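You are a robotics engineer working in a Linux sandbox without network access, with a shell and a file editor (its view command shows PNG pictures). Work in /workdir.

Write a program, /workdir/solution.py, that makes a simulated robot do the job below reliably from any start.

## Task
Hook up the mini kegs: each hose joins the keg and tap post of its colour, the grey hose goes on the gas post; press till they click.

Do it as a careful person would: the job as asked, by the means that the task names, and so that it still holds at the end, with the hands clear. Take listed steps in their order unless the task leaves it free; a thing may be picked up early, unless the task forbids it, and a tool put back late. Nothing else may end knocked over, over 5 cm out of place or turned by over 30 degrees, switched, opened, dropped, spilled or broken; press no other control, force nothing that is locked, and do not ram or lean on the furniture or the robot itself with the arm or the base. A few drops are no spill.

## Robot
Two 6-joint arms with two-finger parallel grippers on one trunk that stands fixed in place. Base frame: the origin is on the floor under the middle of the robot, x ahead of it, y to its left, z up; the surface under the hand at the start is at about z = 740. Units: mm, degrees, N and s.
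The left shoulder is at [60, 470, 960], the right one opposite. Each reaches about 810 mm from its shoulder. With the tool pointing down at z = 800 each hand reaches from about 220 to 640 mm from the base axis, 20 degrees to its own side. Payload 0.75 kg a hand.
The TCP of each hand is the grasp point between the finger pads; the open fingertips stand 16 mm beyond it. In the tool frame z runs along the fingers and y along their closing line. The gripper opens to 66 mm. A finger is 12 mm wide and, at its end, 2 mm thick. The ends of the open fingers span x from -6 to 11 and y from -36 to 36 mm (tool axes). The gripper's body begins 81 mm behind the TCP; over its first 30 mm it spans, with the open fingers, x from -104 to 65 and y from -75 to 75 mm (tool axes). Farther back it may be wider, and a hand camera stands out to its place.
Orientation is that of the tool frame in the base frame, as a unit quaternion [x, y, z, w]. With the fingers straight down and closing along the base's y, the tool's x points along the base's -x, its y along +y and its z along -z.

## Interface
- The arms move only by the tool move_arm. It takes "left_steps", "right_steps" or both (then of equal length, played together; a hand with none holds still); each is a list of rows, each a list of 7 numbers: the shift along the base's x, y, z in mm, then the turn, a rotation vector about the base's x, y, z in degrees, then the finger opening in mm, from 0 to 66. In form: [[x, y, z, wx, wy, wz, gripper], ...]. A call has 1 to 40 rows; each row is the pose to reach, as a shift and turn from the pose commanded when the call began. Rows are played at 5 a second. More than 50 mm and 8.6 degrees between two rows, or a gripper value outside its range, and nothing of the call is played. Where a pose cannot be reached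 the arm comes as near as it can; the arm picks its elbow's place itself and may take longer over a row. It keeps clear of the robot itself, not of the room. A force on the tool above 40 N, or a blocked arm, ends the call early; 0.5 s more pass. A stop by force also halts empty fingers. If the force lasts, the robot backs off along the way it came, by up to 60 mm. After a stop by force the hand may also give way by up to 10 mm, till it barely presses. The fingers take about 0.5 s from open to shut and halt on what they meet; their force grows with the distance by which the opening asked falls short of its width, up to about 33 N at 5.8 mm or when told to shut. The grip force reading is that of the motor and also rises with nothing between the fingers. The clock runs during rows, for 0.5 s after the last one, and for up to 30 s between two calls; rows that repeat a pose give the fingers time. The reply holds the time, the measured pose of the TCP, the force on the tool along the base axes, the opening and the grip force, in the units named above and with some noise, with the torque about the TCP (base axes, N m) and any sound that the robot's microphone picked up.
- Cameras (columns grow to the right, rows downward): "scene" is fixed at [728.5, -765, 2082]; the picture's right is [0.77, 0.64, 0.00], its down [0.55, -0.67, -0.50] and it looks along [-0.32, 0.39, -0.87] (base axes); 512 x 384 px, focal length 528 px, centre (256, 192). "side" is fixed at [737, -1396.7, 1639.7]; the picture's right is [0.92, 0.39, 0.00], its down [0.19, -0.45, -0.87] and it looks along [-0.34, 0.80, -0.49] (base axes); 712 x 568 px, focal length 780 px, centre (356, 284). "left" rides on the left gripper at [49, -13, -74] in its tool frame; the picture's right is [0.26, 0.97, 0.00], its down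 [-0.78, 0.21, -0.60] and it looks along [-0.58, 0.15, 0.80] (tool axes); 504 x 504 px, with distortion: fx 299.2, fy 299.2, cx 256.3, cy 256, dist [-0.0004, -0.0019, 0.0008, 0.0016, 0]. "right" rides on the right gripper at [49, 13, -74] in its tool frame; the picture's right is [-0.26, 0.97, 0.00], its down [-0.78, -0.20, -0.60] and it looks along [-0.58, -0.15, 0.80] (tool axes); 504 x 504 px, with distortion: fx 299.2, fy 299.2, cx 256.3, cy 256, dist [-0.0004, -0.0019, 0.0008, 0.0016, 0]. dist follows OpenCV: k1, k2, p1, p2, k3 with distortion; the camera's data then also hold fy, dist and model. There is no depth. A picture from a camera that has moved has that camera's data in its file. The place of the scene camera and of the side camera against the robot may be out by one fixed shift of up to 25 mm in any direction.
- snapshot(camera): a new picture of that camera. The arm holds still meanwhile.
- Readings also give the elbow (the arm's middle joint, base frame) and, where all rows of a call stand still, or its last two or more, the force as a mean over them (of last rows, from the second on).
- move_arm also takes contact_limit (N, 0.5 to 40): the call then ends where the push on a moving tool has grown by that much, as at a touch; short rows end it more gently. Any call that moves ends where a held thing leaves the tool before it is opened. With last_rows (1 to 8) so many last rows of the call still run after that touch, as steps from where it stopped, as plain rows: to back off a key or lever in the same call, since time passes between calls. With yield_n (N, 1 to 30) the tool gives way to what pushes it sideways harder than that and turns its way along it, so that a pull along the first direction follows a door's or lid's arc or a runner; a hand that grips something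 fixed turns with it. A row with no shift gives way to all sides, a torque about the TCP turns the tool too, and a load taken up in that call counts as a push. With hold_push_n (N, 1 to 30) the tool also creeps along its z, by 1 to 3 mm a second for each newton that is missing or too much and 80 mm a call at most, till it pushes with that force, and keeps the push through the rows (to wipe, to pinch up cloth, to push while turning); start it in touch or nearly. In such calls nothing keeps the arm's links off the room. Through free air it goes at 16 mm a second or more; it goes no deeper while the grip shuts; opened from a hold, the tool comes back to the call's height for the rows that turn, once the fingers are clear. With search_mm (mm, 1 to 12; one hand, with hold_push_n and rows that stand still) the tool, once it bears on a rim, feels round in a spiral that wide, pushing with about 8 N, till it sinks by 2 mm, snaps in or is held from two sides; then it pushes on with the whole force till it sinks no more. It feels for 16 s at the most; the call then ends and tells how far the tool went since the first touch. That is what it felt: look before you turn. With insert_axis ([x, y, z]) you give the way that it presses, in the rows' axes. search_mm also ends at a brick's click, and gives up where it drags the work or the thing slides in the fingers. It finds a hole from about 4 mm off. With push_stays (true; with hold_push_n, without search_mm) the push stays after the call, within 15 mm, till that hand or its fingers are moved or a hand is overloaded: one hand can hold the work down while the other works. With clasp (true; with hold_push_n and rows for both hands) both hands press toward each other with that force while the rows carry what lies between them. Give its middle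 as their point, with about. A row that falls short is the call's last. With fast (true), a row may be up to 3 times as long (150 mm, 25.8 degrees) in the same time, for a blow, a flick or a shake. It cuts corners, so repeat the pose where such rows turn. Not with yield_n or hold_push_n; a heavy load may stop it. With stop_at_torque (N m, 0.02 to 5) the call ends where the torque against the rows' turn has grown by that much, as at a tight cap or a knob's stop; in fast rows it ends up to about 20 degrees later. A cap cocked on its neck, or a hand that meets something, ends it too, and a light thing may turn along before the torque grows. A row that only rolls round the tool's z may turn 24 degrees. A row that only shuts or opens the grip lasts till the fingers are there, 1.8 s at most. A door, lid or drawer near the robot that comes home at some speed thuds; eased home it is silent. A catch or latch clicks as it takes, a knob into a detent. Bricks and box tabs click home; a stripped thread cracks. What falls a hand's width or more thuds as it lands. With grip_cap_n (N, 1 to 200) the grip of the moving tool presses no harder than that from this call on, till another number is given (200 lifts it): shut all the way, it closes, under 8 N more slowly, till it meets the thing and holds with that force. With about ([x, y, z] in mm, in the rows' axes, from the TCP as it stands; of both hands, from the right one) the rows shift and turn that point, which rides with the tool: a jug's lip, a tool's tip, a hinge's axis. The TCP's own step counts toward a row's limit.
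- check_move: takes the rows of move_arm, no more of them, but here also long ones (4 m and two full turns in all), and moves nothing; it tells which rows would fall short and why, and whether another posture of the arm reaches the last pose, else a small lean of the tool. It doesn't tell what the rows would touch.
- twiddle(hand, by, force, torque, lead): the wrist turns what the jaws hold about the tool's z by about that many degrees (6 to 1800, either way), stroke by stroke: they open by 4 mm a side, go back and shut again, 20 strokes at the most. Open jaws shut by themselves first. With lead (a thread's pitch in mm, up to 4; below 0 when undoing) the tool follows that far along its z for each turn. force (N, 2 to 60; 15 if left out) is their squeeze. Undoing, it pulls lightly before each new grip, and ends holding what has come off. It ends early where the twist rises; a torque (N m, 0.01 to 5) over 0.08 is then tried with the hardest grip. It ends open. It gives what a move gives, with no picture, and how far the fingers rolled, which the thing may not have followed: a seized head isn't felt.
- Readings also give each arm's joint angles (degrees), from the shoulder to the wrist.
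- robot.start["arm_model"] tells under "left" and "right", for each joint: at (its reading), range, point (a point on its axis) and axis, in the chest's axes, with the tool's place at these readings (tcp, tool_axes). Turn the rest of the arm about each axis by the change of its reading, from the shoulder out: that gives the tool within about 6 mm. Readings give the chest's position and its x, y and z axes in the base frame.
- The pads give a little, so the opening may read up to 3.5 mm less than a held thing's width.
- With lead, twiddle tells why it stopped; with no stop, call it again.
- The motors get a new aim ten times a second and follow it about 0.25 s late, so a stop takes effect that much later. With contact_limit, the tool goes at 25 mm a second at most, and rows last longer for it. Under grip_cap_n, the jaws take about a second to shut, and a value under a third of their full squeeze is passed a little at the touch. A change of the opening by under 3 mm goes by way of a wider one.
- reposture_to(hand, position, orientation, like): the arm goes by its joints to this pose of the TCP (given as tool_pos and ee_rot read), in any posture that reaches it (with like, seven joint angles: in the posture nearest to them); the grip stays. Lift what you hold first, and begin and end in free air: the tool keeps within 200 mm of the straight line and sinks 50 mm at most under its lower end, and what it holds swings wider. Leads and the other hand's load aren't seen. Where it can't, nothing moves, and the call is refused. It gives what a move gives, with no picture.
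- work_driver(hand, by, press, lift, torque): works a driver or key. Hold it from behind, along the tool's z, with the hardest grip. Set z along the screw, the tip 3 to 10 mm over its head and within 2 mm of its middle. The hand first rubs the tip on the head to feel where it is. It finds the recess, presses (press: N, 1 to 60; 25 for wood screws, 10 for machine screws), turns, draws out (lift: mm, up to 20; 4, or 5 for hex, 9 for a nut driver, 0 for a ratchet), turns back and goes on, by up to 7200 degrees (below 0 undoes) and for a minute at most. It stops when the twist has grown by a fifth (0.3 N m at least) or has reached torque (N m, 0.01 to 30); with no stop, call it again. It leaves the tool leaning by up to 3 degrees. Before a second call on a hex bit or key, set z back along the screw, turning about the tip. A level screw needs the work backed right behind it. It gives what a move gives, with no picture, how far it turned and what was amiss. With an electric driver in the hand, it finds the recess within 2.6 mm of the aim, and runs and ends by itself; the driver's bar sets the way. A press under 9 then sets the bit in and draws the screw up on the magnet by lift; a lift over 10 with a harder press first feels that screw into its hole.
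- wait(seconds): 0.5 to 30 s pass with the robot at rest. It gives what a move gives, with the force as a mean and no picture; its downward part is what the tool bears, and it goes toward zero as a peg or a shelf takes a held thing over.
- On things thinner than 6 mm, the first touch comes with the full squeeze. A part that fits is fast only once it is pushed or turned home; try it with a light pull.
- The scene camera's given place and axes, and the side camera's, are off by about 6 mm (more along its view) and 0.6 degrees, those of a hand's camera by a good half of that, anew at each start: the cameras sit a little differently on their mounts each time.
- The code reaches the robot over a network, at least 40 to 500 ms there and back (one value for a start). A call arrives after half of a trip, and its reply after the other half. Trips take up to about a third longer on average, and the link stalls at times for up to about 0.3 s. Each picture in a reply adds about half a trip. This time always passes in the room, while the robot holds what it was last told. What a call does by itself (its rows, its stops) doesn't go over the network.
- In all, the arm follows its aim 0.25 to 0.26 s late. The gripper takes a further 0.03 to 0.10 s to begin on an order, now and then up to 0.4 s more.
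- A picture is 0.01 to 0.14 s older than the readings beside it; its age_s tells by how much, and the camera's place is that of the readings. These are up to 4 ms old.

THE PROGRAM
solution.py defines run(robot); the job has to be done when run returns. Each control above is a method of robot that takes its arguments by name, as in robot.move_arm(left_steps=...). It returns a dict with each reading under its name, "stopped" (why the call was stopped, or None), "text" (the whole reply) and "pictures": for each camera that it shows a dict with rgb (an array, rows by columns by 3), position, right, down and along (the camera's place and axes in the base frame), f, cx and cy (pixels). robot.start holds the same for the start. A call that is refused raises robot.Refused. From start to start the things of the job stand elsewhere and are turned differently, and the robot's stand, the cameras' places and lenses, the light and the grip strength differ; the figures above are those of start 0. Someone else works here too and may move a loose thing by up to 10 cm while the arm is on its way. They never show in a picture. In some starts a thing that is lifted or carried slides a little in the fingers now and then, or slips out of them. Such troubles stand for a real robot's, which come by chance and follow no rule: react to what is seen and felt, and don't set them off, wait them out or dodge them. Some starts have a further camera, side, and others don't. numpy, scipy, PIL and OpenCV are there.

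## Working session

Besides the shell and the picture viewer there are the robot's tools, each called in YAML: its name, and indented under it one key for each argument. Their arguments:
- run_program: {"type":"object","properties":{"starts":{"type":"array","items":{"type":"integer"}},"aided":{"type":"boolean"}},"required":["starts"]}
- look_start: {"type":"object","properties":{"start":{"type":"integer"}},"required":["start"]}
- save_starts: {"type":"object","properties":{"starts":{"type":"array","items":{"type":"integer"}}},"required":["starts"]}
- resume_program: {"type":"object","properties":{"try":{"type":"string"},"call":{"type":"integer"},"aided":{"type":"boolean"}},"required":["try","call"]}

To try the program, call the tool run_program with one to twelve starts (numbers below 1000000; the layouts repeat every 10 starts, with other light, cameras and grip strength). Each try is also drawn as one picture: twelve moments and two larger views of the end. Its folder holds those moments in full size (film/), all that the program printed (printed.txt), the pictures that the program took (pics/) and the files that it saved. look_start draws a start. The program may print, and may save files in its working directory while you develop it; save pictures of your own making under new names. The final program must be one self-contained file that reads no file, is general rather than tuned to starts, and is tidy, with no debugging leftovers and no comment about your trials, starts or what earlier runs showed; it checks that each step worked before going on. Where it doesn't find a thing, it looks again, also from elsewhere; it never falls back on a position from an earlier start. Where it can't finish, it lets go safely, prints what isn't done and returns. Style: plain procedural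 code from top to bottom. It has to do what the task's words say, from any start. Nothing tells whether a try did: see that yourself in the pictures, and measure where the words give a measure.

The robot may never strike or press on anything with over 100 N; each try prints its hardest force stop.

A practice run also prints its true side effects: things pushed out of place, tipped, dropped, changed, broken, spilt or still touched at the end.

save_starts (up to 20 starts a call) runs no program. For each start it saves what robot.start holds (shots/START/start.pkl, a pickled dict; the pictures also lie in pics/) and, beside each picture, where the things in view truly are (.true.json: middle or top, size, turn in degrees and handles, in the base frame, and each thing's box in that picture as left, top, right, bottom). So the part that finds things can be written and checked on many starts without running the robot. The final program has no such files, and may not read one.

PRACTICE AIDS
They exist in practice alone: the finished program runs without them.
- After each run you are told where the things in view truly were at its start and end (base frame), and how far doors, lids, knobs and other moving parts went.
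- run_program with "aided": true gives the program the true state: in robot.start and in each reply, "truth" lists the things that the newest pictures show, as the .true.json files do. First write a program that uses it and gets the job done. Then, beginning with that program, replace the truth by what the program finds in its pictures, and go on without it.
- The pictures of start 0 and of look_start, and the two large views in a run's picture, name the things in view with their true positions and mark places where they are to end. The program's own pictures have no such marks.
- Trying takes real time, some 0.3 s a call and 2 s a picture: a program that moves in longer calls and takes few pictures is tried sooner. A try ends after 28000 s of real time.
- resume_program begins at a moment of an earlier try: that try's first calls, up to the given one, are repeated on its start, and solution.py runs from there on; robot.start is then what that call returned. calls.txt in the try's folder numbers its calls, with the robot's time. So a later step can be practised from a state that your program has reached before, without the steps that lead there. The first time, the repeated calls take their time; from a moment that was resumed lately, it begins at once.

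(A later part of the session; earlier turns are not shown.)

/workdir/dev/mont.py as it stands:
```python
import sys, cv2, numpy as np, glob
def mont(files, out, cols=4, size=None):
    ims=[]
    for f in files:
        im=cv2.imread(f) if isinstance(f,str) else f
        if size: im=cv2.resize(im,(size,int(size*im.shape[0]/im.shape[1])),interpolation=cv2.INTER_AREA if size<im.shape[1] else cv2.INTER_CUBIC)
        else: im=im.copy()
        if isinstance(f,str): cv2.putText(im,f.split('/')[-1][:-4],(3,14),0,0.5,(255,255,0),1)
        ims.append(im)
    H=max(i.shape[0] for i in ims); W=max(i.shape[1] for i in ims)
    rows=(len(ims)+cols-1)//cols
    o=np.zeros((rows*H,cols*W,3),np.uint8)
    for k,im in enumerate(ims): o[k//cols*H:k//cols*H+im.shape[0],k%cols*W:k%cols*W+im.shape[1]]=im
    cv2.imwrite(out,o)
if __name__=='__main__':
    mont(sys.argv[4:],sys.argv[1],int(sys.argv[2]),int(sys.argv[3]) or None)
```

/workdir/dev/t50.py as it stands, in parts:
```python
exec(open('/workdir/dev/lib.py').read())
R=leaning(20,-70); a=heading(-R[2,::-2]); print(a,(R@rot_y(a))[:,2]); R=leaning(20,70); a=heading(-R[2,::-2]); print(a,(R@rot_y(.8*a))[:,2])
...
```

```bash
cd /workdir && sed -n '7,30p' runs/049_start160/dbg.txt | cut -c1-190
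```

```text
 100 (26, 0, 0, 0) 0.16059873053814197
 111   refit #26 [-0.   0.6  0.5] q0.81
 118   grip 23.0
 130   grip 4.9
 130 y[ 296 -352  766] t20 r[ 320 -308  764] t2 b[ 377 -372  764] t8 g[ 347 -365  766] t12
 132 1 [ 312.4 -311.8  788.1] [-0.5  0.8 -7.4] [-5.3 11.   5.4] 23.0 4.9 y[ 294 -346  754] t96 r[ 317 -307  775] t2 b[ 377 -372  764] t8 g[ 347 -365  766] t12
 133 2 [ 311.1 -310.2  802.9] [ 0.5  3.1 -9. ] [-4.5  6.6  3.7] 23.0 4.9 y[ 318 -345  757] t96 r[ 315 -306  790] t2 b[ 377 -372  764] t8 g[ 347 -365  766] t12
 134 3 [ 310.2 -309.1  819. ] [  0.3   6.2 -10.7] [-3.4  1.   3.9] 23.0 4.9 y[ 318 -344  765] t92 r[ 314 -304  806] t2 b[ 377 -372  764] t8 g[ 347 -365  766] t12
 136 4 [ 310.1 -305.6  834.4] [ -0.3   9.3 -12.4] [-1.3  0.5  1.5] 23.0 4.9 y[ 345 -331  788] t120 r[ 315 -302  822] t3 b[ 384 -372  764] t9 g[ 352 -369  766] t14
 137 5 [ 308.5 -303.8  848.5] [ -0.7   9.8 -12.9] [-0.8 -3.4  3.6] 23.0 4.9 y[ 331 -340  824] t90 r[ 312 -299  835] t5 b[ 368 -393  770] t41 g[ 340 -394  758] t89
 139 6 [ 307.9 -299.7  865. ] [  1.2  13.2 -17.9] [ 0.6 -9.4  6. ] 23.0 4.9 y[ 327 -336  829] t95 r[ 311 -295  851] t7 b[ 366 -394  769] t43 g[ 339 -394  757] t96
 140 7 [ 307.1 -298.9  878.8] [  0.6  13.3 -16.8] [ 1.4 -9.8  5.6] 22.9 4.9 y[ 330 -332  844] t99 r[ 310 -294  864] t12 b[ 366 -394  769] t42 g[ 339 -394  757] t96
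 142 8 [ 306.  -297.1  893.6] [  0.5  14.5 -18.5] [  0.2 -10.6   8.5] 22.9 4.9 y[ 327 -329  857] t99 r[ 309 -292  879] t14 b[ 366 -394  769] t42 g[ 339 -394  757] t96
 143 9 [ 305.6 -295.1  907.2] [  0.6  16.3 -20.5] [-0.4 -9.1 10.3] 22.9 4.9 y[ 325 -327  869] t99 r[ 308 -290  892] t16 b[ 366 -394  769] t42 g[ 339 -394  757] t96
 145 0 [ 302.3 -296.6  916.9] [ -0.8  24.5 -21.4] [  0.  -11.6  13.1] 23.0 4.9 y[ 320 -328  879] t98 r[ 305 -291  902] t17 b[ 366 -394  769] t42 g[ 339 -394  757] t96
 146 1 [ 298.6 -298.1  925.8] [ -0.1  23.1 -24.5] [  0.2 -13.6  14.7] 22.8 4.9 y[ 313 -332  888] t97 r[ 302 -293  911] t17 b[ 366 -394  769] t42 g[ 339 -394  757] t96
 148 2 [ 298.  -303.2  934.2] [  0.6  26.2 -27. ] [  1.1 -16.4  17.1] 22.7 4.9 y[ 310 -337  897] t95 r[ 301 -298  919] t17 b[ 366 -394  769] t42 g[ 339 -394  757] t96
 149     ! ['right'] row 3 (right hand):  40 N  None  [ 296.  -302.6  939.3] 22.7
 149 3 [ 296.  -302.6  939.3] [ 0.5  2.7 -0.1] [ 0.9 -1.4  0.8] 22.7 4.9 y[ 307 -335  899] t97 r[ 299 -298  923] t19 b[ 366 -394  769] t42 g[ 339 -394  757] t96
 149 END real 184s pics 27 seated 0
```

```bash
cd /workdir && ls runs/047_start160 | grep stop | tr '\n' ' '; python - <<'E'
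exec(open('/workdir/dev/lib.py').read())
import re
fs=sorted(glob.glob('runs/047_start160/stop*.jpg'),key=lambda f:int(re.findall(r'stop(\d+)',f)[0]))
ts=[int(re.findall(r'stop(\d+)',f)[0]) for f in fs]
pick=[fs[np.argmin(np.abs(np.array(ts)-t))] for t in (665,877,960,1646,1717,1761,1951,1965)]
ims=[cv2.putText(cv2.resize(cv2.imread(f)[40:240,190:390],(380,380),interpolation=cv2.INTER_CUBIC),f[-8:-4],(5,20),0,.6,(0,255,255),2) for f in pick]
cv2.imwrite('v/a.png',np.vstack([np.hstack(ims[:4]),np.hstack(ims[4:])]))
E
```

```text
stop1646.jpg stop1716.jpg stop1720.jpg stop1724.jpg stop1727.jpg stop1730.jpg stop1733.jpg stop1755.jpg stop1761.jpg stop1770.jpg stop1777.jpg stop1781.jpg stop1785.jpg stop1788.jpg stop1791.jpg stop1795.jpg stop1798.jpg stop1803.jpg stop1828.jpg stop1831.jpg stop1833.jpg stop1835.jpg stop1837.jpg stop1840.jpg stop1951.jpg stop1957.jpg stop1965.jpg stop1969.jpg stop1978.jpg stop1981.jpg stop2038.jpg stop2066.jpg stop2070.jpg stop2074.jpg stop2078.jpg stop2079.jpg stop665.jpg stop877.jpg stop959.jpg 
```

View /workdir/v/a.png

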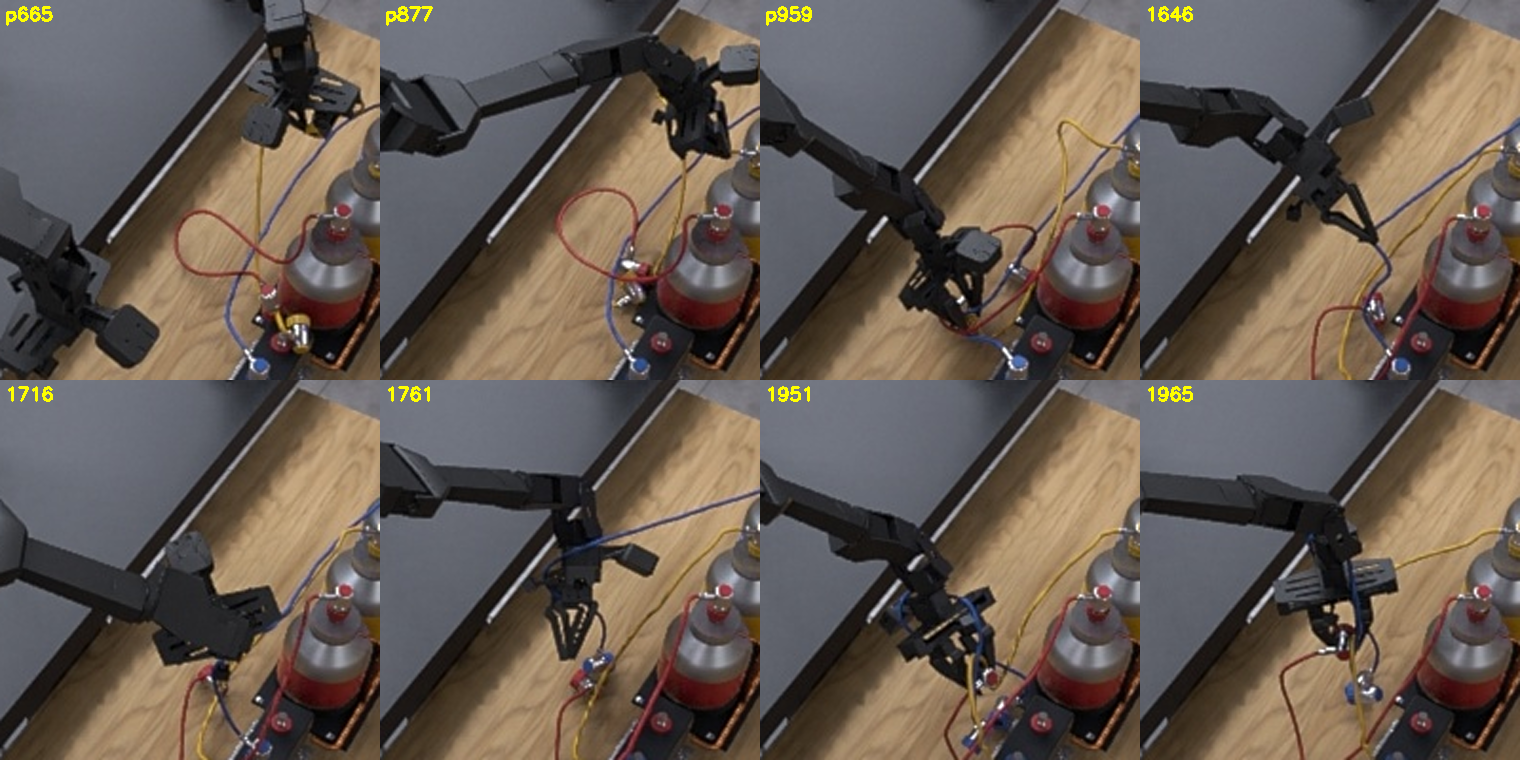

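```bash
cd /workdir && ls && wc -l src/*.py && cat build.sh && cat dev/trace.py
```

```text
__pycache__
build.sh
cache
dev
pics
runs
shots
solution.py
src
src_v2
src_v3
src_v4
src_v5
start0
v
xbuild.sh
   62 src/p0_head.py
  164 src/p1_arm.py
  202 src/p2_calib.py
  171 src/p3_find.py
  259 src/p4_plugs.py
  436 src/p5_plan.py
  600 src/p6_act.py
 1894 total
#!/bin/bash
cd /workdir; cat src/p*.py > solution.py; [ "$1" = dev ] && cat dev/trace.py >> solution.py; python -m pyflakes solution.py 2>/dev/null; python -m py_compile solution.py; wc -l solution.py


# ---- development trace
import time as _time, pickle as _pickle
np.set_printoptions(precision=1, suppress=True, linewidth=220)
_LOG = open('dbg.txt', 'w'); _S = dict(clock=0, pic=0, t0=_time.time(), views=[])
def _log(*a): print('%4.0f' % _S['clock'], *a, file=_LOG, flush=True)
def _pl(p): return '%s%s t%.0f b%.0f m%.2f' % (p['colour'][0:3], np.round(middle(p)).astype(int), angle_between(p['axis'], UP), heading(p['barb']), p.get('merit', 0))
def _hd(h): return None if h is None else 'pad%s lean%.0f roll%.1f' % (np.array([np.cross(h['axis'], PAD - h['place'])[1], h['place'][1], (PAD - h['place']) @ h['axis']]), np.degrees(np.arctan2(-h['axis'][0], -h['axis'][2])), np.degrees(h['axis'][1]))
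def _wrap(name, after):
    inner = globals()[name]
    def outer(*a, **k):
        t = _time.process_time(); r = inner(*a, **k); after(r, _time.process_time() - t, *a, **k); return r
    globals()[name] = outer
def _play(r, t, robot, arms, paths, **k):
    _S['clock'] = r['clock']
    if r['clock'] > 2100: raise RuntimeError('dev clock cap')
    if r['stopped'] or r.get('heard', 'snap') != 'snap': _log('    !', list(paths), str(r['stopped']).replace('the force on the tool passed its limit at', '').replace('stopped in ', '').replace('; the commanded pose is now the measured one', '').split('(the read')[0], r.get('heard'), 'TEXT' * ('snap' in r['text'] or 'click' in r['text']), *['%s %s' % (tool_pose(arms[h])[0], arms[h]['opening']) for h in paths])
    if r['stopped'] or 'thud' in str(r.get('heard')) or 'pop' in str(r.get('heard')):
        cv2.imwrite('stop%d.jpg' % _S['clock'], robot.snapshot(camera='scene')['pictures']['scene']['rgb'][..., ::-1]) if _S.get('scene', 1) else 0
    if _S.get('press'):
        a, p, post = _S['press']; near = [x for x in r.get('truth') or [] if 'plug' in x['name'] and np.linalg.norm(x['centre'] - post - 25 * UP) < 45]
        _S['trace'].append('%.0f/%.0fN%s%s' % ((tool_pose(a)[0] - p[0])[2], a['force'][2], '<%.0f,t%.0f>' % (near[0]['centre'][2] - (941 if post[2] > 870 else 845), near[0]['tilt']) + ('(%.0f,%.0f)' % tuple((tool_pose(a)[0] - p[0])[:2]) if _S.get('cap') is not None else '') if near else '', '*' * (r.get('heard') == 'snap')))
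_wrap('play', _play)
def _look(r, t, robot, arm):
    _S['views'].append({k: v for k, v in r.items()}); r['n'] = _S['views'][-1]['n'] = _S['pic']; _S['pic'] += 1
    _S['views'][-1]['truth'] = _S.get('truth'); _S['views'][-1]['clock'] = _S['clock']
    _S['views'][-1]['rgb'] = cv2.imencode('.jpg', r['rgb'], [1, 96])[1]
_wrap('look', _look)
def _ready(r, t, robot):
    _S['work'] = r
    if r:
        for v in _S['views']: place_view(r['arms'][v['hand']], v)
        _log('ready %.0fs' % t, {k[0][0] + k[1][0]: np.round(p).astype(int).tolist() for k, p in r['posts'].items()})
_wrap('get_ready', _ready)
_wrap('take_stock', lambda r, t, work, views, *a, **k: _log(' stock %.1fs' % t, [v['n'] for v in views][-3:], '; '.join(_pl(p) for p in work['plugs'] if p['views'] and any(p['views'][0] is v for v in views)), '| all', len(work['plugs'])))
_wrap('trace_hoses', lambda r, t, work, views, plugs: _log('  hoses', *['%s n%d lead%.0f w%.0f c%d;' % (p['colour'][:3], len(p['hose']), p['lead'], bearings(p, p['hose'])[-1], len(p['cloud'])) for p in plugs]))
def _job(r, t, work):
    if r and r['plug']['fresh']: _log('JOB %.1fs' % t, r['kind'].upper(), *r['key'], r['arm']['hand'], r.get('grasp') or (r['pose'][0], r['top'], r['last']), '%.1f' % r['cost'], _pl(r['plug']), r.get('change', ''))
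_wrap('choose_job', lambda r, t, work: _job(r, t, work) if r or not work['plugs'] else _log('JOB None', [_pl(p) for p in work['plugs']]))
_wrap('plan_slide', _job)
_wrap('fetch', lambda r, t, work, j: _log(' FETCHED', j['key'], j['arm']['hand'], '%.1f' % j['cost'], 'hidden', j['plug'].get('hidden'), 'at', j['pose'][0], 'lean %.0f' % angle_between(j['pose'][1][:, 2], -UP), 'top %.0f' % j['top'], j['last'], j['dangle']))
_wrap('draw_hose', lambda r, t, work, arm, place: _log('  draw', place, 'off', tool_pose(arm)[0] - place, arm['opening'], arm['force']))
_wrap('travel', lambda r, t, work, arm, goal, *a, **k: None if r else _log('  travel FAILED', goal[0], tool_pose(arm)[0]))
_wrap('settle', lambda r, t, work, arm, goal, within, tries: _log('  settle off', goal[0] - tool_pose(arm)[0], within) if r > min(np.hypot(*within) + .5, 12) else None)
_wrap('fit_plug', lambda r, t, views, c, place, axis, spread, *a: _log('  refit #%d' % views[0]['n'], r[0] - place, 'q%.2f' % r[2]) if spread[0] == 9 else None)
_wrap('fit_plug', lambda r, t, *a: _S.update(q=_S.get('q', [0])[-1:] + [r[2]]))
_wrap('set_grip', lambda r, t, work, arm, o: _log('  grip %.1f' % arm['opening']) if o == 0 and _S.get('cap') is None else None)
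_wrap('take', lambda r, t, *a: r or _log('  take FAILED'))
def _hand(r, t, view, held):
    _log('  hand #%d open%.1f' % (view['n'], view['opening']), _hd(r), 'q%.2f %.2f' % tuple(_S['q'][-2:])); _S['views'][view['n']].update(prior=held, fit=r)
_wrap('fit_in_hand', _hand)
_wrap('fit_post', lambda r, t, views, c, place, *a: _log('  post', r[0] - place, 'q%.2f' % r[1]) if a else None)
_wrap('leave', lambda r, t, work, arm, *a: _log('  LEFT' if arm['grip'] else '  LOST', _pl(work['plugs'][-1])))
_wrap('shed_hose', lambda r, t, work, arm: _log('SHED', arm['hand']))
_wrap('search', lambda r, t, *a: _log('SEARCHED'))
_wrap('plug_on', lambda r, t, views, c, post: r['merit'] > .1 and _log(' on', c, post.astype(int), [v['n'] for v in views], r and '%s t%.0f m%.2f' % (r['place'] - post, angle_between(r['axis'], UP), r['merit'])))
_press_cap = press_cap
def press_cap(work, plug, rise):
    _S['cap'], _S['trace'] = plug['place'], []
    r = _press_cap(work, plug, rise); _S['cap'] = None
    _log('  CAP', r, '%.0f' % rise, ' '.join(_S['trace'])); return r
_push = push
def push(work, arm, point, sag, force):
    if _S.get('cap') is not None: _S['press'] = (arm, (point - tool_pose(arm)[1] @ [3.2 - 5 * np.sign(tool_pose(arm)[1][2, 0]), 0, 16], 0), _S['cap'])
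    r = _push(work, arm, point, sag, force)
    if _S.get('cap') is not None:
        if not force.any(): _S['trace'].append('%s %s|' % (arm['hand'][0], (tool_pose(arm)[0] - _S['press'][1][0])[:2]))
        _S['press'] = None
    return r
_press = press
def press(work, arm, pose, *a):
    _S['press'], _S['trace'] = (arm, pose, a[0]), []
    r = _press(work, arm, pose, *a); _S['press'] = None
    _log('  PRESS', 'ok' if arm['clicked'] else 'ON' if r else 'MISS', 'b%.0f' % heading(_S['barb'](pose)), ' '.join(_S['trace'][(3 if arm['clicked'] else 1):]), (tool_pose(arm)[0] - pose[0])[:2], 'n%d' % len(_S['trace'])); return r
_wrap('upright_pose', lambda r, t, held, *a: _S.update(barb=lambda pose: pose[1] @ held['barb']))
class _Proxy:
    def __init__(s, r): s.r = r
    def __getattr__(s, n): return getattr(s.r, n)
    def snapshot(s, **k):
        r = s.r.snapshot(**k); _S['truth'] = r.get('truth')
        if r.get('heard'): _log('    ! snapshot heard', r['heard'])
        return r
_run = run
def run(robot):
    try: _run(_Proxy(robot))
    finally:
        w = _S.get('work') or {}
        _log('END real %.0fs pics %d seated %d' % (_time.time() - _S['t0'], _S['pic'], len(w.get('seated', []))))
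        _pickle.dump((w.get('arms'), w.get('posts'), _S['views']), open('views.pkl', 'wb'))
```

```bash
cd /workdir && cat src/p6_act.py
```

```text
# ---------------------------------------------------------------- moving about

PARK = (320, 440, 1020, 0, 0)
SAFE_HEIGHT = TABLE + 245


def leg_cost(arm, first, last, solids, held, ends):
    """The cost of a move by the joints: its length, and how far it nears things, sweeps low, or stretches or wraps a held hose."""
    floor = TABLE + 110 if held else SAFE_HEIGHT - 15
    tips = FINGERS[::2] if held is None else np.concatenate([FINGERS[::2], rims(held['place'], held['axis'], COLLAR)[::6]])
    cost, stretch, before = np.abs(last - first).max() / 150, 0.0, forward(arm, first + arm['error'][:6])[0]
    for q in np.linspace(first, last, 2 + int(np.abs(last - first).max() / 5))[1:]:
        pose = forward(arm, q + arm['error'][:6])
        points = np.concatenate([arm_points(arm, q, pose)[::2], pose[0] + tips @ pose[1].T])
        room = min(clearance(points, solids), points[:, 2].min() - TABLE)
        step, before = pose[0] - before, pose[0]
        cost += (np.linalg.norm(step) + 10) / 300 * (1 + 60 * ramp(room, 28, -10) ** 2) + 5 * (room < 0)
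        cost += np.linalg.norm(step[:2]) / 40 * ramp(pose[0][2], floor, floor - 90)
        if held:
            cost += 2 * ramp(pose[1][2] @ held['barb'], 0.2, 0.7) * ramp(pose[1][2, 2], -0.85, -0.6)
        for end in ends:
            stretch = max(stretch, np.linalg.norm(pose[0] + 35 * pose[1] @ held['barb'] - end))
    return cost + 4 * ramp(stretch, 500, 700)


def lifted(arm, pose, height):
    """Joints for a pose raised to a height, and drawn in as far as the arm needs for that."""
    inward = unit((arm['shoulder'] - pose[0]) * [1, 1, 0])
    for back in range(0, 200, 30):
        q = joints_for(arm, (pose[0] + max(height - pose[0][2], 0) * UP + back * inward, pose[1]))
        if q is not None:
            return q
    return None


def travel(work, arm, goal, held=None):
    """Take a hand to a true pose by the clearest of a few ways; tells whether it got there."""
    if np.linalg.norm(arm['command'][0] - arm['read'][0]) > 30:
        arm['command'] = arm['read']
    here, last = tool_pose(arm), joints_for(arm, goal)
    if last is None:
        return False
    solids, ends, ahead = obstacles(work), other_ends(work, held) if held else [], row_axes(work['posts'])[:, 0]

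    def cost(first, last):
        return leg_cost(arm, first, last, solids, held, ends)

    def stops(pose):
        low = pose[0][2] + 45 if held else SAFE_HEIGHT
        front = (pose[0] - ahead * np.clip(pose[0][0] - 330, 0, 80), pose[1])
        ways = [(pose, low), (pose, SAFE_HEIGHT + 65), (front, pose[0][2] if held else low), (front, SAFE_HEIGHT + 65)]
        if held and pose[1][2, 2] > -0.75:
            ways.append(((front[0], pose[1] @ rot_y(0.8 * heading(-pose[1][2, ::-2]))), pose[0][2] + 30))
        return [q for way in ways if (q := lifted(arm, *way)) is not None]

    outs = [(0.0, [])] + [(0.3 + cost(arm['joints'], q), [q]) for q in stops(here)]
    ins = [(0.0, [])] + [(0.3 + cost(q, last), [q]) for q in stops(goal)]
    best = (np.inf, [])
    for known, out, into in sorted([(a + b, out, into) for a, out in outs for b, into in ins], key=lambda way: way[0]):
        if known < best[0]:
            best = min(best, (known + cost((out or [arm['joints']])[0], (into or [last])[0]), out + into), key=lambda way: way[0])
    reply = play(work['robot'], work['arms'], {arm['hand']: by_joints(arm, best[1] + [last], 25.0 if held else 36.0)})
    if reply['stopped'] and not (held and not holds(arm)):
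        shift(work, arm, 30 * unit(here[0] - tool_pose(arm)[0] + 10 * UP) + (30 if held else 10) * UP, 10.0)
    if not held and 'force' in str(reply['stopped']):
        arm['snagged'] = here[0]
    return not reply['stopped'] and np.linalg.norm(tool_pose(arm)[0] - goal[0]) < 35


def make_room(work, arm=None):
    """Park every hand but the one that is to work."""
    for other in work['arms'].values():
        if other is not arm and np.linalg.norm(tool_pose(other)[0] - mirrored(other, *PARK)[0]) > 60:
            travel(work, other, mirrored(other, *PARK))


def shed_hose(work, arm):
    """Tip each end of a snagged hand's rail down in turn, so that a hose that has caught on it slides off."""
    spot = np.array([work['posts']['tap', 'red'][0] - 140, arm['snagged'][1], TABLE + 180])
    make_room(work, arm)
    for tip in (-75, 75, 0):
        poses = [(spot, leaning(azimuth, 0) @ turn([tip, 0, 0])) for azimuth in range(0, 360, 20)]
        ways = [(cost + np.abs(joints_for(arm, pose) - arm['joints']).max() / 60, pose) for pose in poses
                if (cost := pose_cost(arm, pose, obstacles(work))) < np.inf]
        if ways and travel(work, arm, min(ways, key=lambda way: way[0])[1]):
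            for change in (-40, 40, -40, 40):
                shift(work, arm, change * tool_pose(arm)[1][:, 0], 40.0)
    arm['snagged'] = None


def settle(work, arm, goal, within, tries):
    """Steer till the tool is within a level and a vertical distance of a pose; returns how far it is off."""
    for _ in range(tries):
        reply = steer(work['robot'], work['arms'], arm, goal)
        miss = goal[0] - tool_pose(arm)[0]
        if reply is None or reply['stopped']:
            return np.inf
        if np.linalg.norm(miss[:2]) < within[0] and abs(miss[2]) < within[1]:
            break
    return np.linalg.norm(miss)


def shift(work, arm, change, step=20.0):
    goal = (arm['command'][0] + change, arm['command'][1])
    return play(work['robot'], work['arms'], {arm['hand']: straight(arm['command'], goal, step)})


def set_grip(work, arm, opening):
    arm['grip'] = opening
    play(work['robot'], work['arms'], {arm['hand']: [arm['command']] * 3})


def let_go(work, arm):
    """Open the fingers and draw them clear."""
    set_grip(work, arm, OPENING)
    back = (arm['command'][0] + draw_back(tool_pose(arm)), arm['command'][1])
    play(work['robot'], work['arms'], {arm['hand']: straight(arm['command'], back, 20.0) + straight(back, retreat(back, 70), 20.0)})


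def holds(arm):
    return arm['grip'] == 0 and arm['opening'] > 17


# ---------------------------------------------------------------- keeping track of the plugs

def loose_counts(work):
    counts = {colour: sum(key[1] == colour and key not in work['seated'] for key in work['posts']) for colour in COLOURS}
    return {colour: count for colour, count in counts.items() if count}


def take_stock(work, views, y_range=(-640, 640), heights=(16, 44)):
    """Bring the list of loose plugs up to date; those that the views cannot show stay as they were."""
    counts, known = loose_counts(work), work['plugs']
    solids = np.concatenate([work['fixed'], *map(plug_solids, work['seated'].values())])
    found = [next((other for other in known if other['colour'] == plug['colour'] and gap(plug, other) < 6), {}) | plug | dict(fresh=False)
             for plug in find_plugs(views, counts, solids, y_range, heights)]
    kept = [plug for plug in known if all(gap(plug, other) > 25 for other in found if len(other['views']) > 1)
            and (len(seeing(views, middle(plug))) < 2 or not y_range[0] + 30 < plug['place'][1] < y_range[1] - 30)]
    work['plugs'] = []
    for colour, count in counts.items():
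        new, old = ([plug for plug in plugs if plug['colour'] == colour] for plugs in (found, kept))
        old.sort(key=lambda plug: -min([gap(plug, other) for other in new], default=0))
        sure = [plug for plug in new if len(plug['views']) > 1 and plug['merit'] > 0.25]
        unsure = [plug for plug in new if all(gap(plug, other) > 45 for other in sure + old)]
        work['plugs'] += (sure + old + unsure)[:count]


def expect(work, plug, left):
    """Note where to look for a plug that has been moved."""
    work['plugs'] = [other for other in work['plugs'] if other is not plug]
    work['plugs'].append(dict(colour=plug['colour'], place=left['place'], axis=left['axis'], barb=left['barb'], views=[], fresh=False))


def trace_hoses(work, views, plugs):
    """Note how the hoses run at some plugs that the views show well."""
    maps = [hose_maps(view, [*plugs, *work['plugs'], *work['seated'].values()]) for view in views]
    for plug in plugs:
        hose = follow_hose(views, maps, plug['colour'], barb_end(plug), work['fixed'], 240)
        plug.update(hose=hose, lead=bearings(plug, hose)[:11][-1], cloud=hose_cloud(views, maps, middle(plug), work['fixed']), fresh=True)


def view_from(work, arm, camera, spot):
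    """A picture of a spot from a given place, if possible with its width along the row; None if the hand cannot get there."""
    ways = []
    for azimuth in range(0, 360, 30):
        axes = leaning(azimuth, 10)
        axes = turn(np.degrees(np.cross(unit(axes @ arm['mount'][1] @ [0, -0.42, 1]), unit(spot - camera)))) @ axes
        pose = (camera - axes @ arm['mount'][0], axes)
        cost = pose_cost(arm, pose, obstacles(work))
        if cost < 3:
            cost += np.abs(joints_for(arm, pose) - arm['joints']).max() / 120 + 4 * (1 + axes[2, 2]) + 2 * abs(axes[0, 1])
            ways.append((cost, pose))
    if ways and travel(work, arm, min(ways, key=lambda way: way[0])[1]):
        return look(work['robot'], arm)
    return None


def views_around(work, spot):
    """Pictures of a spot from three sides, by the nearer hand."""
    arm = nearer_arm(work, spot)
    make_room(work, arm)
    arm['grip'] = 66.0
    front, row = max(spot[0] - 140, 235), max(place[0] for place in work['posts'].values())
    back, side = min(front + 190, max(row, spot[0] + 50) - 25), np.sign(tool_pose(arm)[0][1] - spot[1] + 1e-6)
    height, views = max(SAFE_HEIGHT + 65, spot[2] + 160), []
    for x, y in ((back, 120 * side), (front, 0), (back, -120 * side)):
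        for share in (1.0, 0.7, 0.4):
            view = view_from(work, arm, np.array([spot[0] + share * (x - spot[0]), spot[1] + share * y, height]), spot)
            if view:
                views.append(view)
                break
    return views


def inspect(work, plug):
    """Take a close look at the place of a plug, and at the hoses around it."""
    spot = middle(plug)
    views = views_around(work, spot)
    work['plugs'] = [other for other in work['plugs'] if other is not plug]
    if views:
        take_stock(work, views, (spot[1] - 170, spot[1] + 170), np.arange(16, max(spot[2] - TABLE + 28, 45), 28))
        found = [other for other in work['plugs'] if set(map(id, other['views'])) & set(map(id, views))]
        trace_hoses(work, views, [other for other in found if gap(other, plug) < 70])


def search(work):
    """Look over the whole table again, also for plugs that hang or lie on something; returns the pictures."""
    make_room(work)
    for arm in work['arms'].values():
        arm['grip'] = 66.0
    views = survey(work['robot'], work['arms'])
    for key in [key for key in work['posts'] if key not in work['seated']]:
        check_post(work, key, views)
    take_stock(work, views, heights=(16, 44, 72, 100, 128))
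    return views


def strays(work, views):
    """Stand-ins for plugs that do not show, each where its hose goes out of sight when traced from the other end."""
    known, axes = [*work['plugs'], *work['seated'].values()], row_axes(work['posts'])
    for colour, count in loose_counts(work).items():
        if sum(plug['colour'] == colour for plug in work['plugs']) == count:
            continue
        starts = [(barb_end(plug), HOSE_LENGTH) for plug in known if plug['colour'] == colour]
        if colour == 'grey':
            outlet = work['posts']['tap', 'grey'] * [1, 1, 0] + TABLE * UP + axes @ [-8, -112, 155]
            starts, views = [((outlet, axes @ [-0.6, 0, -0.8]), GAS_HOSE_LENGTH)], views + views_around(work, outlet + axes @ [-30, 10, -70])
        for start, length in starts:
            hose = follow_hose(views, [hose_maps(view, known) for view in views], colour, start, work['fixed'], length)[::-1]
            yield dict(colour=colour, place=hose[0] - 22 * UP, axis=UP, hose=hose, hidden=max(length - 6 * len(hose), 0), views=views)


# ---------------------------------------------------------------- taking a plug and pressing it home

# The force of each push on a plug's cap, and how far it is swayed from its usual side.
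CAP_PUSHES = [(10, 0), (16, 0), (20, 0), (22, 0), (22, 70), (23, -70), (24, 0), (24, 140), (25, -140), (25, 0)]


def take(work, job):
    """Close the fingers on a plug; returns how it sits in the hand, or None if the hand has come away empty."""
    arm, plug, grasp = job['arm'], job['plug'], job['grasp']
    make_room(work, arm)
    for other in work['plugs']:
        other['fresh'] = False
    arm['grip'] = OPENING
    if not travel(work, arm, retreat(job['pose'], 62)):
        return None
    view = look(work['robot'], arm)
    place, axis, quality = fit_plug([view], plug['colour'], plug['place'], plug['axis'], (9, 9, 1.5, 3, 3), 6.0)
    if quality < 0.45:
        return None
    barb = find_barb([view], plug['colour'], place, axis)[0]
    if angle_between(barb, plug['barb']) > 14:
        barb = unit(plug['barb'] - (plug['barb'] @ axis) * axis)
    pose, held = grasp_pose(dict(plug, place=place, axis=axis, barb=barb), grasp)
    there = settle(work, arm, retreat(pose, 32), (2, 5), 3) < 8 and settle(work, arm, pose, (1.5, 1.2), 4) < 4
    if there and arm['opening'] < OPENING + 1.2:
        reached = tool_pose(arm)
        set_grip(work, arm, 0.0)
        if abs(arm['opening'] - held['width']) < 2.5:
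            return job['held'] | held | dict(place=held['place'] + reached[1].T @ (pose[0] - reached[0]) * [1, 0, 1])
    let_go(work, arm)
    return None


def leave(work, arm, held, plug):
    """Let go of a plug that is not on its post, and note where to look for it."""
    left = in_room(held, tool_pose(arm))
    if holds(arm):
        let_go(work, arm)
    else:
        left.update(place=left['place'] * [1, 1, 0] + TABLE * UP, axis=UP)
    expect(work, plug, left)


def put_down(work, arm, held, plug, key):
    """Bring a held plug down onto an open part of the table; returns how it then sits in the hand."""
    spots = free_spots(work, plug, key)
    for attempt in range(4):
        spot = spots[attempt][1]
        pose = best_stand(work, arm, held, plug, key, spots[attempt:])[1] or (spot + 45 * UP, leaning(heading(spot - arm['shoulder']), 0))
        there = travel(work, arm, (pose[0] + 50 * UP, pose[1]), held)
        if not holds(arm):
            return held
        before, held = held, fit_in_hand(look(work['robot'], arm), held) or held
        if there and angle_between(before['axis'], held['axis']) < 7:
            break
    place, axes = (pose[0] + 50 * UP, pose[1]) if there else tool_pose(arm)
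    points = place + np.vstack([FINGERS, HAND, *(rims(held['place'], held['axis'], part) for part in (COLLAR, BODY))]) @ axes.T
    drop = points[:, 2].min() - TABLE
    drop = next((down for down in np.arange(0, drop, 5) if clearance(points - down * UP, work['fixed']) < 2), drop)
    settle(work, arm, (place - (drop - 12) * UP, axes), (3, 4), 2)
    settle(work, arm, (place - drop * UP, axes), (3, 1.5), 2)
    return held


def slide(work, arm, change):
    """Move a held plug just over the table."""
    place, axes = tool_pose(arm)
    for goal in (place + 3 * UP, place + change / 2 + 3 * UP, place + change + 3 * UP, place + change):
        if not holds(arm) or settle(work, arm, (goal, axes), (5, 2), 2) == np.inf:
            break


def draw_hose(work, arm, place):
    """Move a held hose to a place in short steps; where it snags, stop and ease off."""
    for step in straight(tool_pose(arm), (place, tool_pose(arm)[1]), 20.0):
        if settle(work, arm, step, (99, 99), 1) > 12:
            shift(work, arm, tool_pose(arm)[0] - step[0])
            return


def fetch(work, job):
    """Lift a plug by its hose and lay it on the open table."""
    arm, pose, level = job['arm'], job['pose'], np.array([1, 1, 0])
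    make_room(work, arm)
    work['fetched'].append(job['key'])
    work['failed'].append(pose)
    for other in work['plugs']:
        other['fresh'] = False
    arm['grip'] = OPENING
    if not travel(work, arm, retreat(pose, 62)):
        return
    if settle(work, arm, retreat(pose, 32), (2, 5), 3) < 8 and settle(work, arm, (pose[0] - UP, pose[1]), (2, 1.2), 3) < 8:
        set_grip(work, arm, 0.0)
    if 1.5 < arm['opening'] < 13:
        draw_hose(work, arm, pose[0] * level + job['top'] * UP)
        draw_hose(work, arm, job['last'] * level + tool_pose(arm)[0][2] * UP)
        last = tool_pose(arm)[0] * level + job['last'][2] * UP
        if pose_cost(arm, (last, pose[1]), obstacles(work, job['plug'])) < np.inf:
            draw_hose(work, arm, last)
        expect(work, job['plug'], dict(place=(last + job['dangle']) * level + TABLE * UP, axis=UP, barb=pose[1][:, 1]))
    let_go(work, arm)


def sag_of(arm):
    """How far the joints' commands lead them through the arm's own weight."""
    return inverse(arm, arm['command']) - inverse(arm, arm['read']) - arm['slack']


def push(work, arm, point, sag, force):
    """Bear on a point with a force, following where the plug has led the hand; tells whether that went smoothly."""
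    bend = deflection(arm, point, force)
    pose = forward(arm, inverse(arm, arm['read']) + sag + bend + np.clip(3 * bend, -SLACK, SLACK))
    return not play(work['robot'], work['arms'], {arm['hand']: straight(arm['command'], pose, 9.0)})['stopped']


def press(work, arm, pose, post):
    """Lower a held plug that hovers over its post onto it, and press; tells whether the hand got far enough down."""
    def offset():
        return tool_pose(arm)[0] - pose[0]

    def lower(distance):
        steer(work['robot'], work['arms'], arm, (tool_pose(arm)[0] - distance * UP, tool_pose(arm)[1]), 5.0)

    steer(work['robot'], work['arms'], arm, (pose[0] + 22 * UP, pose[1]), 5.0)
    sag = sag_of(arm)
    steer(work['robot'], work['arms'], arm, (pose[0] + 8 * UP, pose[1]), 5.0)
    if offset()[2] > 15:
        lower(6)
    if offset()[2] > 15:
        return False
    lower(offset()[2] - 1)
    for force in (7, 12, 17, 21):
        if (arm['clicked'] or not holds(arm) or not push(work, arm, post + 10 * UP, sag, -force * UP)
                or not -2.5 < offset()[2] < 12.5 or np.linalg.norm(offset()[:2]) > 7):
            break
    push(work, arm, post + 10 * UP, sag, np.zeros(3))
    return offset()[2] < 11


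def bear_on_cap(work, arm, pose, top, barb):
    """Press with fingertips that stand just over a cap. The hose tips a plug towards its barb: push against that, and sway."""
    sag = sag_of(arm)
    steer(work['robot'], work['arms'], arm, (pose[0] - 4 * UP, pose[1]), 5.0)
    for step, (force, sway) in enumerate(CAP_PUSHES):
        miss = (pose[0] - tool_pose(arm)[0]) * [1, 1, 0]
        side = miss + min(0.1 * (step + 1), 0.35) * force * towards(heading(-barb) + sway)
        side /= max(1, np.linalg.norm(side) / (0.42 * force))
        if arm['clicked'] or np.linalg.norm(miss) > 7 or not push(work, arm, top, sag, side - force * UP):
            break
    push(work, arm, top, sag, np.zeros(3))


def press_cap(work, plug, rise):
    """Press a plug that stands about `rise` too high on its post home with the shut fingertips; tells whether it clicked."""
    def pose_on(top, azimuth, lean):
        return top - leaning(azimuth, lean) @ [3.2 + 5 * np.sign(lean), 0, 16], leaning(azimuth, lean)

    solids, ways = obstacles(work), []
    for arm in work['arms'].values():
        arm['clicked'] = False
        for way in [(azimuth, lean) for azimuth in range(0, 360, 15) for lean in (-10, 10, 25, 40)]:
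            pose = pose_on(plug['place'] + CAP[1] * UP, *way)
            if (cost := pose_cost(arm, pose, solids)) < np.inf:
                ways.append((cost + abs(way[1]) / 30 + np.abs(joints_for(arm, pose) - arm['joints']).max() / 150, arm, way, pose))
    for _, arm, way, pose in sorted(ways, key=lambda way: way[0])[:8:7]:
        make_room(work, arm)
        arm['grip'] = OPENING
        if not travel(work, arm, retreat(pose, 45)):
            continue
        settle(work, arm, (pose[0] + 22 * (UP + unit(pose[1][:, 0] * [1, 1, 0])), pose[1]), (6, 6), 2)
        place, axis, quality = fit_plug([look(work['robot'], arm)], plug['colour'], plug['place'] + rise * UP, UP, (9, 9, 3, 6, 6), 6.0)
        if quality < 0.33:
            continue
        top = place + CAP[1] * axis - 2.5 * plug['barb'] * [1, 1, 0]
        pose = pose_on(top, *way)
        set_grip(work, arm, 0.0)
        if settle(work, arm, (pose[0] + 8 * UP, pose[1]), (1.2, 3), 4) < 5:
            bear_on_cap(work, arm, pose, top, plug['barb'])
        shift(work, arm, 40 * UP)
        set_grip(work, arm, OPENING)
        if any(arm['clicked'] for arm in work['arms'].values()):
            return True
    return False


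def sight_post(work, arm, held, key, pose):
    """Hover near a post with its plug; returns how the plug sits in the hand and where the post is, or None."""
    post, back = work['posts'][key], unit(pose[1][:, 0] * [1, 1, 0])
    high, low = (pose[0] + 58 * UP - 10 * back, pose[1]), (pose[0] + 34 * UP + 18 * back, pose[1])
    if not travel(work, arm, retreat(pose, 60) if joints_for(arm, high) is None else high, held):
        return None
    for closer in (False, True):
        if not holds(arm) or closer and settle(work, arm, low, (4, 4), 2) == np.inf:
            return None
        view = look(work['robot'], arm)
        seen = fit_in_hand(view, held)
        if seen is None and by_collar(held):
            return None
        held = seen or held
        carried = in_room(held, view['tool'])
        covers = [rims(carried['place'], carried['axis'], part, 1.5) for part in (COLLAR, BODY)]
        place, quality = fit_post([view], key[1], post, (5, 5, 2), 5.0, covers)
        if quality > 0.5 or angle_between(carried['axis'], UP) > 15:
            return held, place if quality > 0.5 else post
    return held, post


def stands_on(plug, post):
    return plug['place'][2] - post[2] < 11 and gap(plug, dict(place=post + 5 * UP, axis=UP)) < 11 and angle_between(plug['axis'], UP) < 13


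def connect(work, arm, held, key):
    """Carry a held plug to its post and press it on; returns the hold, and whether the plug is on."""
    nudges = [0.0, -3.5, 3.5]
    for _ in range(6):
        cost, azimuth = best_seat(work, arm, held, key, {})
        if cost == np.inf or not holds(arm) or not nudges:
            break
        sighted = sight_post(work, arm, held, key, upright_pose(held, work['posts'][key], azimuth))
        if sighted is None:
            continue
        held, post = sighted
        carried = in_room(held, tool_pose(arm))
        target = post + nudges[0] * unit(np.cross(tool_pose(arm)[1][:, 1], UP))
        pose = upright_pose(held, target, heading(carried['barb']))
        if angle_between(carried['axis'], UP) > 15 or pose_cost(arm, pose, without_post(obstacles(work), post)) == np.inf:
            continue
        if settle(work, arm, (pose[0] + 30 * UP, pose[1]), (1.0, 4), 5) > 6 or not holds(arm):
            continue
        if press(work, arm, pose, target):
            seen = fit_in_hand(look(work['robot'], arm), held) if holds(arm) and not arm['clicked'] else None
            if seen is None or stands_on(in_room(seen, tool_pose(arm)), post):
                return seen or held, True
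            held = seen
        nudges = nudges[1:]
        settle(work, arm, (pose[0] + 40 * UP, pose[1]), (5, 12), 2)
    return held, False


def finish(work, job, held):
    """Lift a plug that the fingers hold, and take it to its post or, failing that, to a better place."""
    arm, plug, key, on = job['arm'], job['plug'], job['key'], False
    shift(work, arm, 65 * UP)
    arm['clicked'] = False
    if holds(arm):
        held = fit_in_hand(look(work['robot'], arm), held) or held
    if holds(arm) and job['kind'] == 'seat':
        held, on = connect(work, arm, held, key)
        work['refused'] += [key] * (holds(arm) and not on)
    if on:
        left, post = in_room(held, tool_pose(arm)), work['posts'][key]
        plug = work['seated'][key] = dict(left, place=post, axis=UP)
        let_go(work, arm)
        plug['clicked'] = arm['clicked'] or press_cap(work, plug, np.clip(left['place'][2] - post[2], 3, 9))
        if not plug['clicked']:
            check_post(work, key, views_around(work, middle(plug)))
        return
    if holds(arm):
        held = put_down(work, arm, held, plug, key)
        work['stood'].append(key)
    leave(work, arm, held, plug)


def do_job(work, job):
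    if job['kind'] == 'fetch':
        fetch(work, job)
        return
    held = take(work, job)
    if held is None:
        work['failed'].append(job['pose'])
        return
    work['plugs'] = [other for other in work['plugs'] if other is not job['plug']]
    if job['kind'] == 'slide':
        slide(work, job['arm'], job['change'])
        work['slid'].append(job['key'])
        leave(work, job['arm'], held, job['plug'])
    else:
        finish(work, job, held)


def check_post(work, key, views):
    """A plug that has come off its post counts as loose again, as does one that will not click and sits badly or has failed before."""
    post = work['posts'][key]
    views = seeing(views, post + 22 * UP)
    if len(views) < 2:
        return
    plug, before = plug_on(views, key[1], post), work['seated'].pop(key, {})
    if plug['merit'] < (0.12 if before else 0.27):
        return
    rise, clicked = plug['place'][2] - post[2], before.get('clicked', False)
    work['seated'][key] = dict(plug, place=post, axis=UP, checked=True)
    if not clicked or rise > 3:
        clicked = press_cap(work, work['seated'][key], max(rise, 3)) or (clicked and rise < 5)
    work['seated'][key]['clicked'] = clicked
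    if not clicked and (rise > 2.5 or plug['merit'] < 0.3 or angle_between(plug['axis'], UP) > 5 or 'checked' in before):
        del work['seated'][key]
        work['plugs'].append(plug)
        work['refused'].append(key)
        trace_hoses(work, views, [plug])


def check_posts(work):
    views = []
    for key, post in sorted(work['posts'].items(), key=lambda item: item[1][1]):
        if len(seeing(views, post + 22 * UP, 310)) < 3:
            views = views_around(work, post + 22 * UP)
        check_post(work, key, views)


# ---------------------------------------------------------------- the job

def get_ready(robot):
    """Calibrate the arms and find the posts and plugs; None if that fails even after a second look."""
    arms, views = {hand: make_arm(robot.start, hand) for hand in HANDS}, []
    for _ in range(2):
        views += survey(robot, arms)
        posts = find_posts(views) if calibrate(arms, views) else {}
        if len(posts) == 7:
            work = dict(robot=robot, arms=arms, posts=posts, fixed=fixed_solids(posts), plugs=[], seated={},
                        failed=[], stood=[], slid=[], fetched=[], refused=[])
            take_stock(work, views)
            return work
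    return None


def connect_all(work, overview):
    """Do one job after the other till no plug is left that a hand can do anything with."""
    given_up, jobs = len(work['posts']), 0
    for _ in range(80):
        missing = sum(loose_counts(work).values()) - len(work['plugs'])
        unseen = [plug for plug in work['plugs'] if 'hose' not in plug]
        snagged = [arm for arm in work['arms'].values() if arm['snagged'] is not None]
        if snagged:
            shed_hose(work, snagged[0])
        elif unseen:
            inspect(work, unseen[0])
        elif missing > given_up:
            overview, given_up = search(work), len(work['posts'])
        elif missing and overview:
            job = next((job for plug in strays(work, overview) if (job := plan_fetch(work, plug, 32.0))), None)
            overview = None
            if job:
                fetch(work, job)
                given_up = missing - 1
        elif jobs > 22 or (job := plan_slide(work) or choose_job(work)) is None:
            return
        elif not job['plug']['fresh']:
            inspect(work, job['plug'])
        else:
            do_job(work, job)
            overview, given_up, jobs = None, missing, jobs + 1


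def run(robot):
    work = get_ready(robot)
    if work is None:
        print('Nothing is hooked up: the posts were not found.')
        return
    for attempt in range(3):
        connect_all(work, search(work) if attempt else None)
        check_posts(work)
        if not loose_counts(work):
            break
    make_room(work)
    faults = [f"{colour} {kind}: {'no click heard' if (kind, colour) in work['seated'] else 'not hooked up'}"
              for kind, colour in work['posts'] if not work['seated'].get((kind, colour), {}).get('clicked')]
    print('; '.join(faults) or 'All plugs have clicked home.')
```

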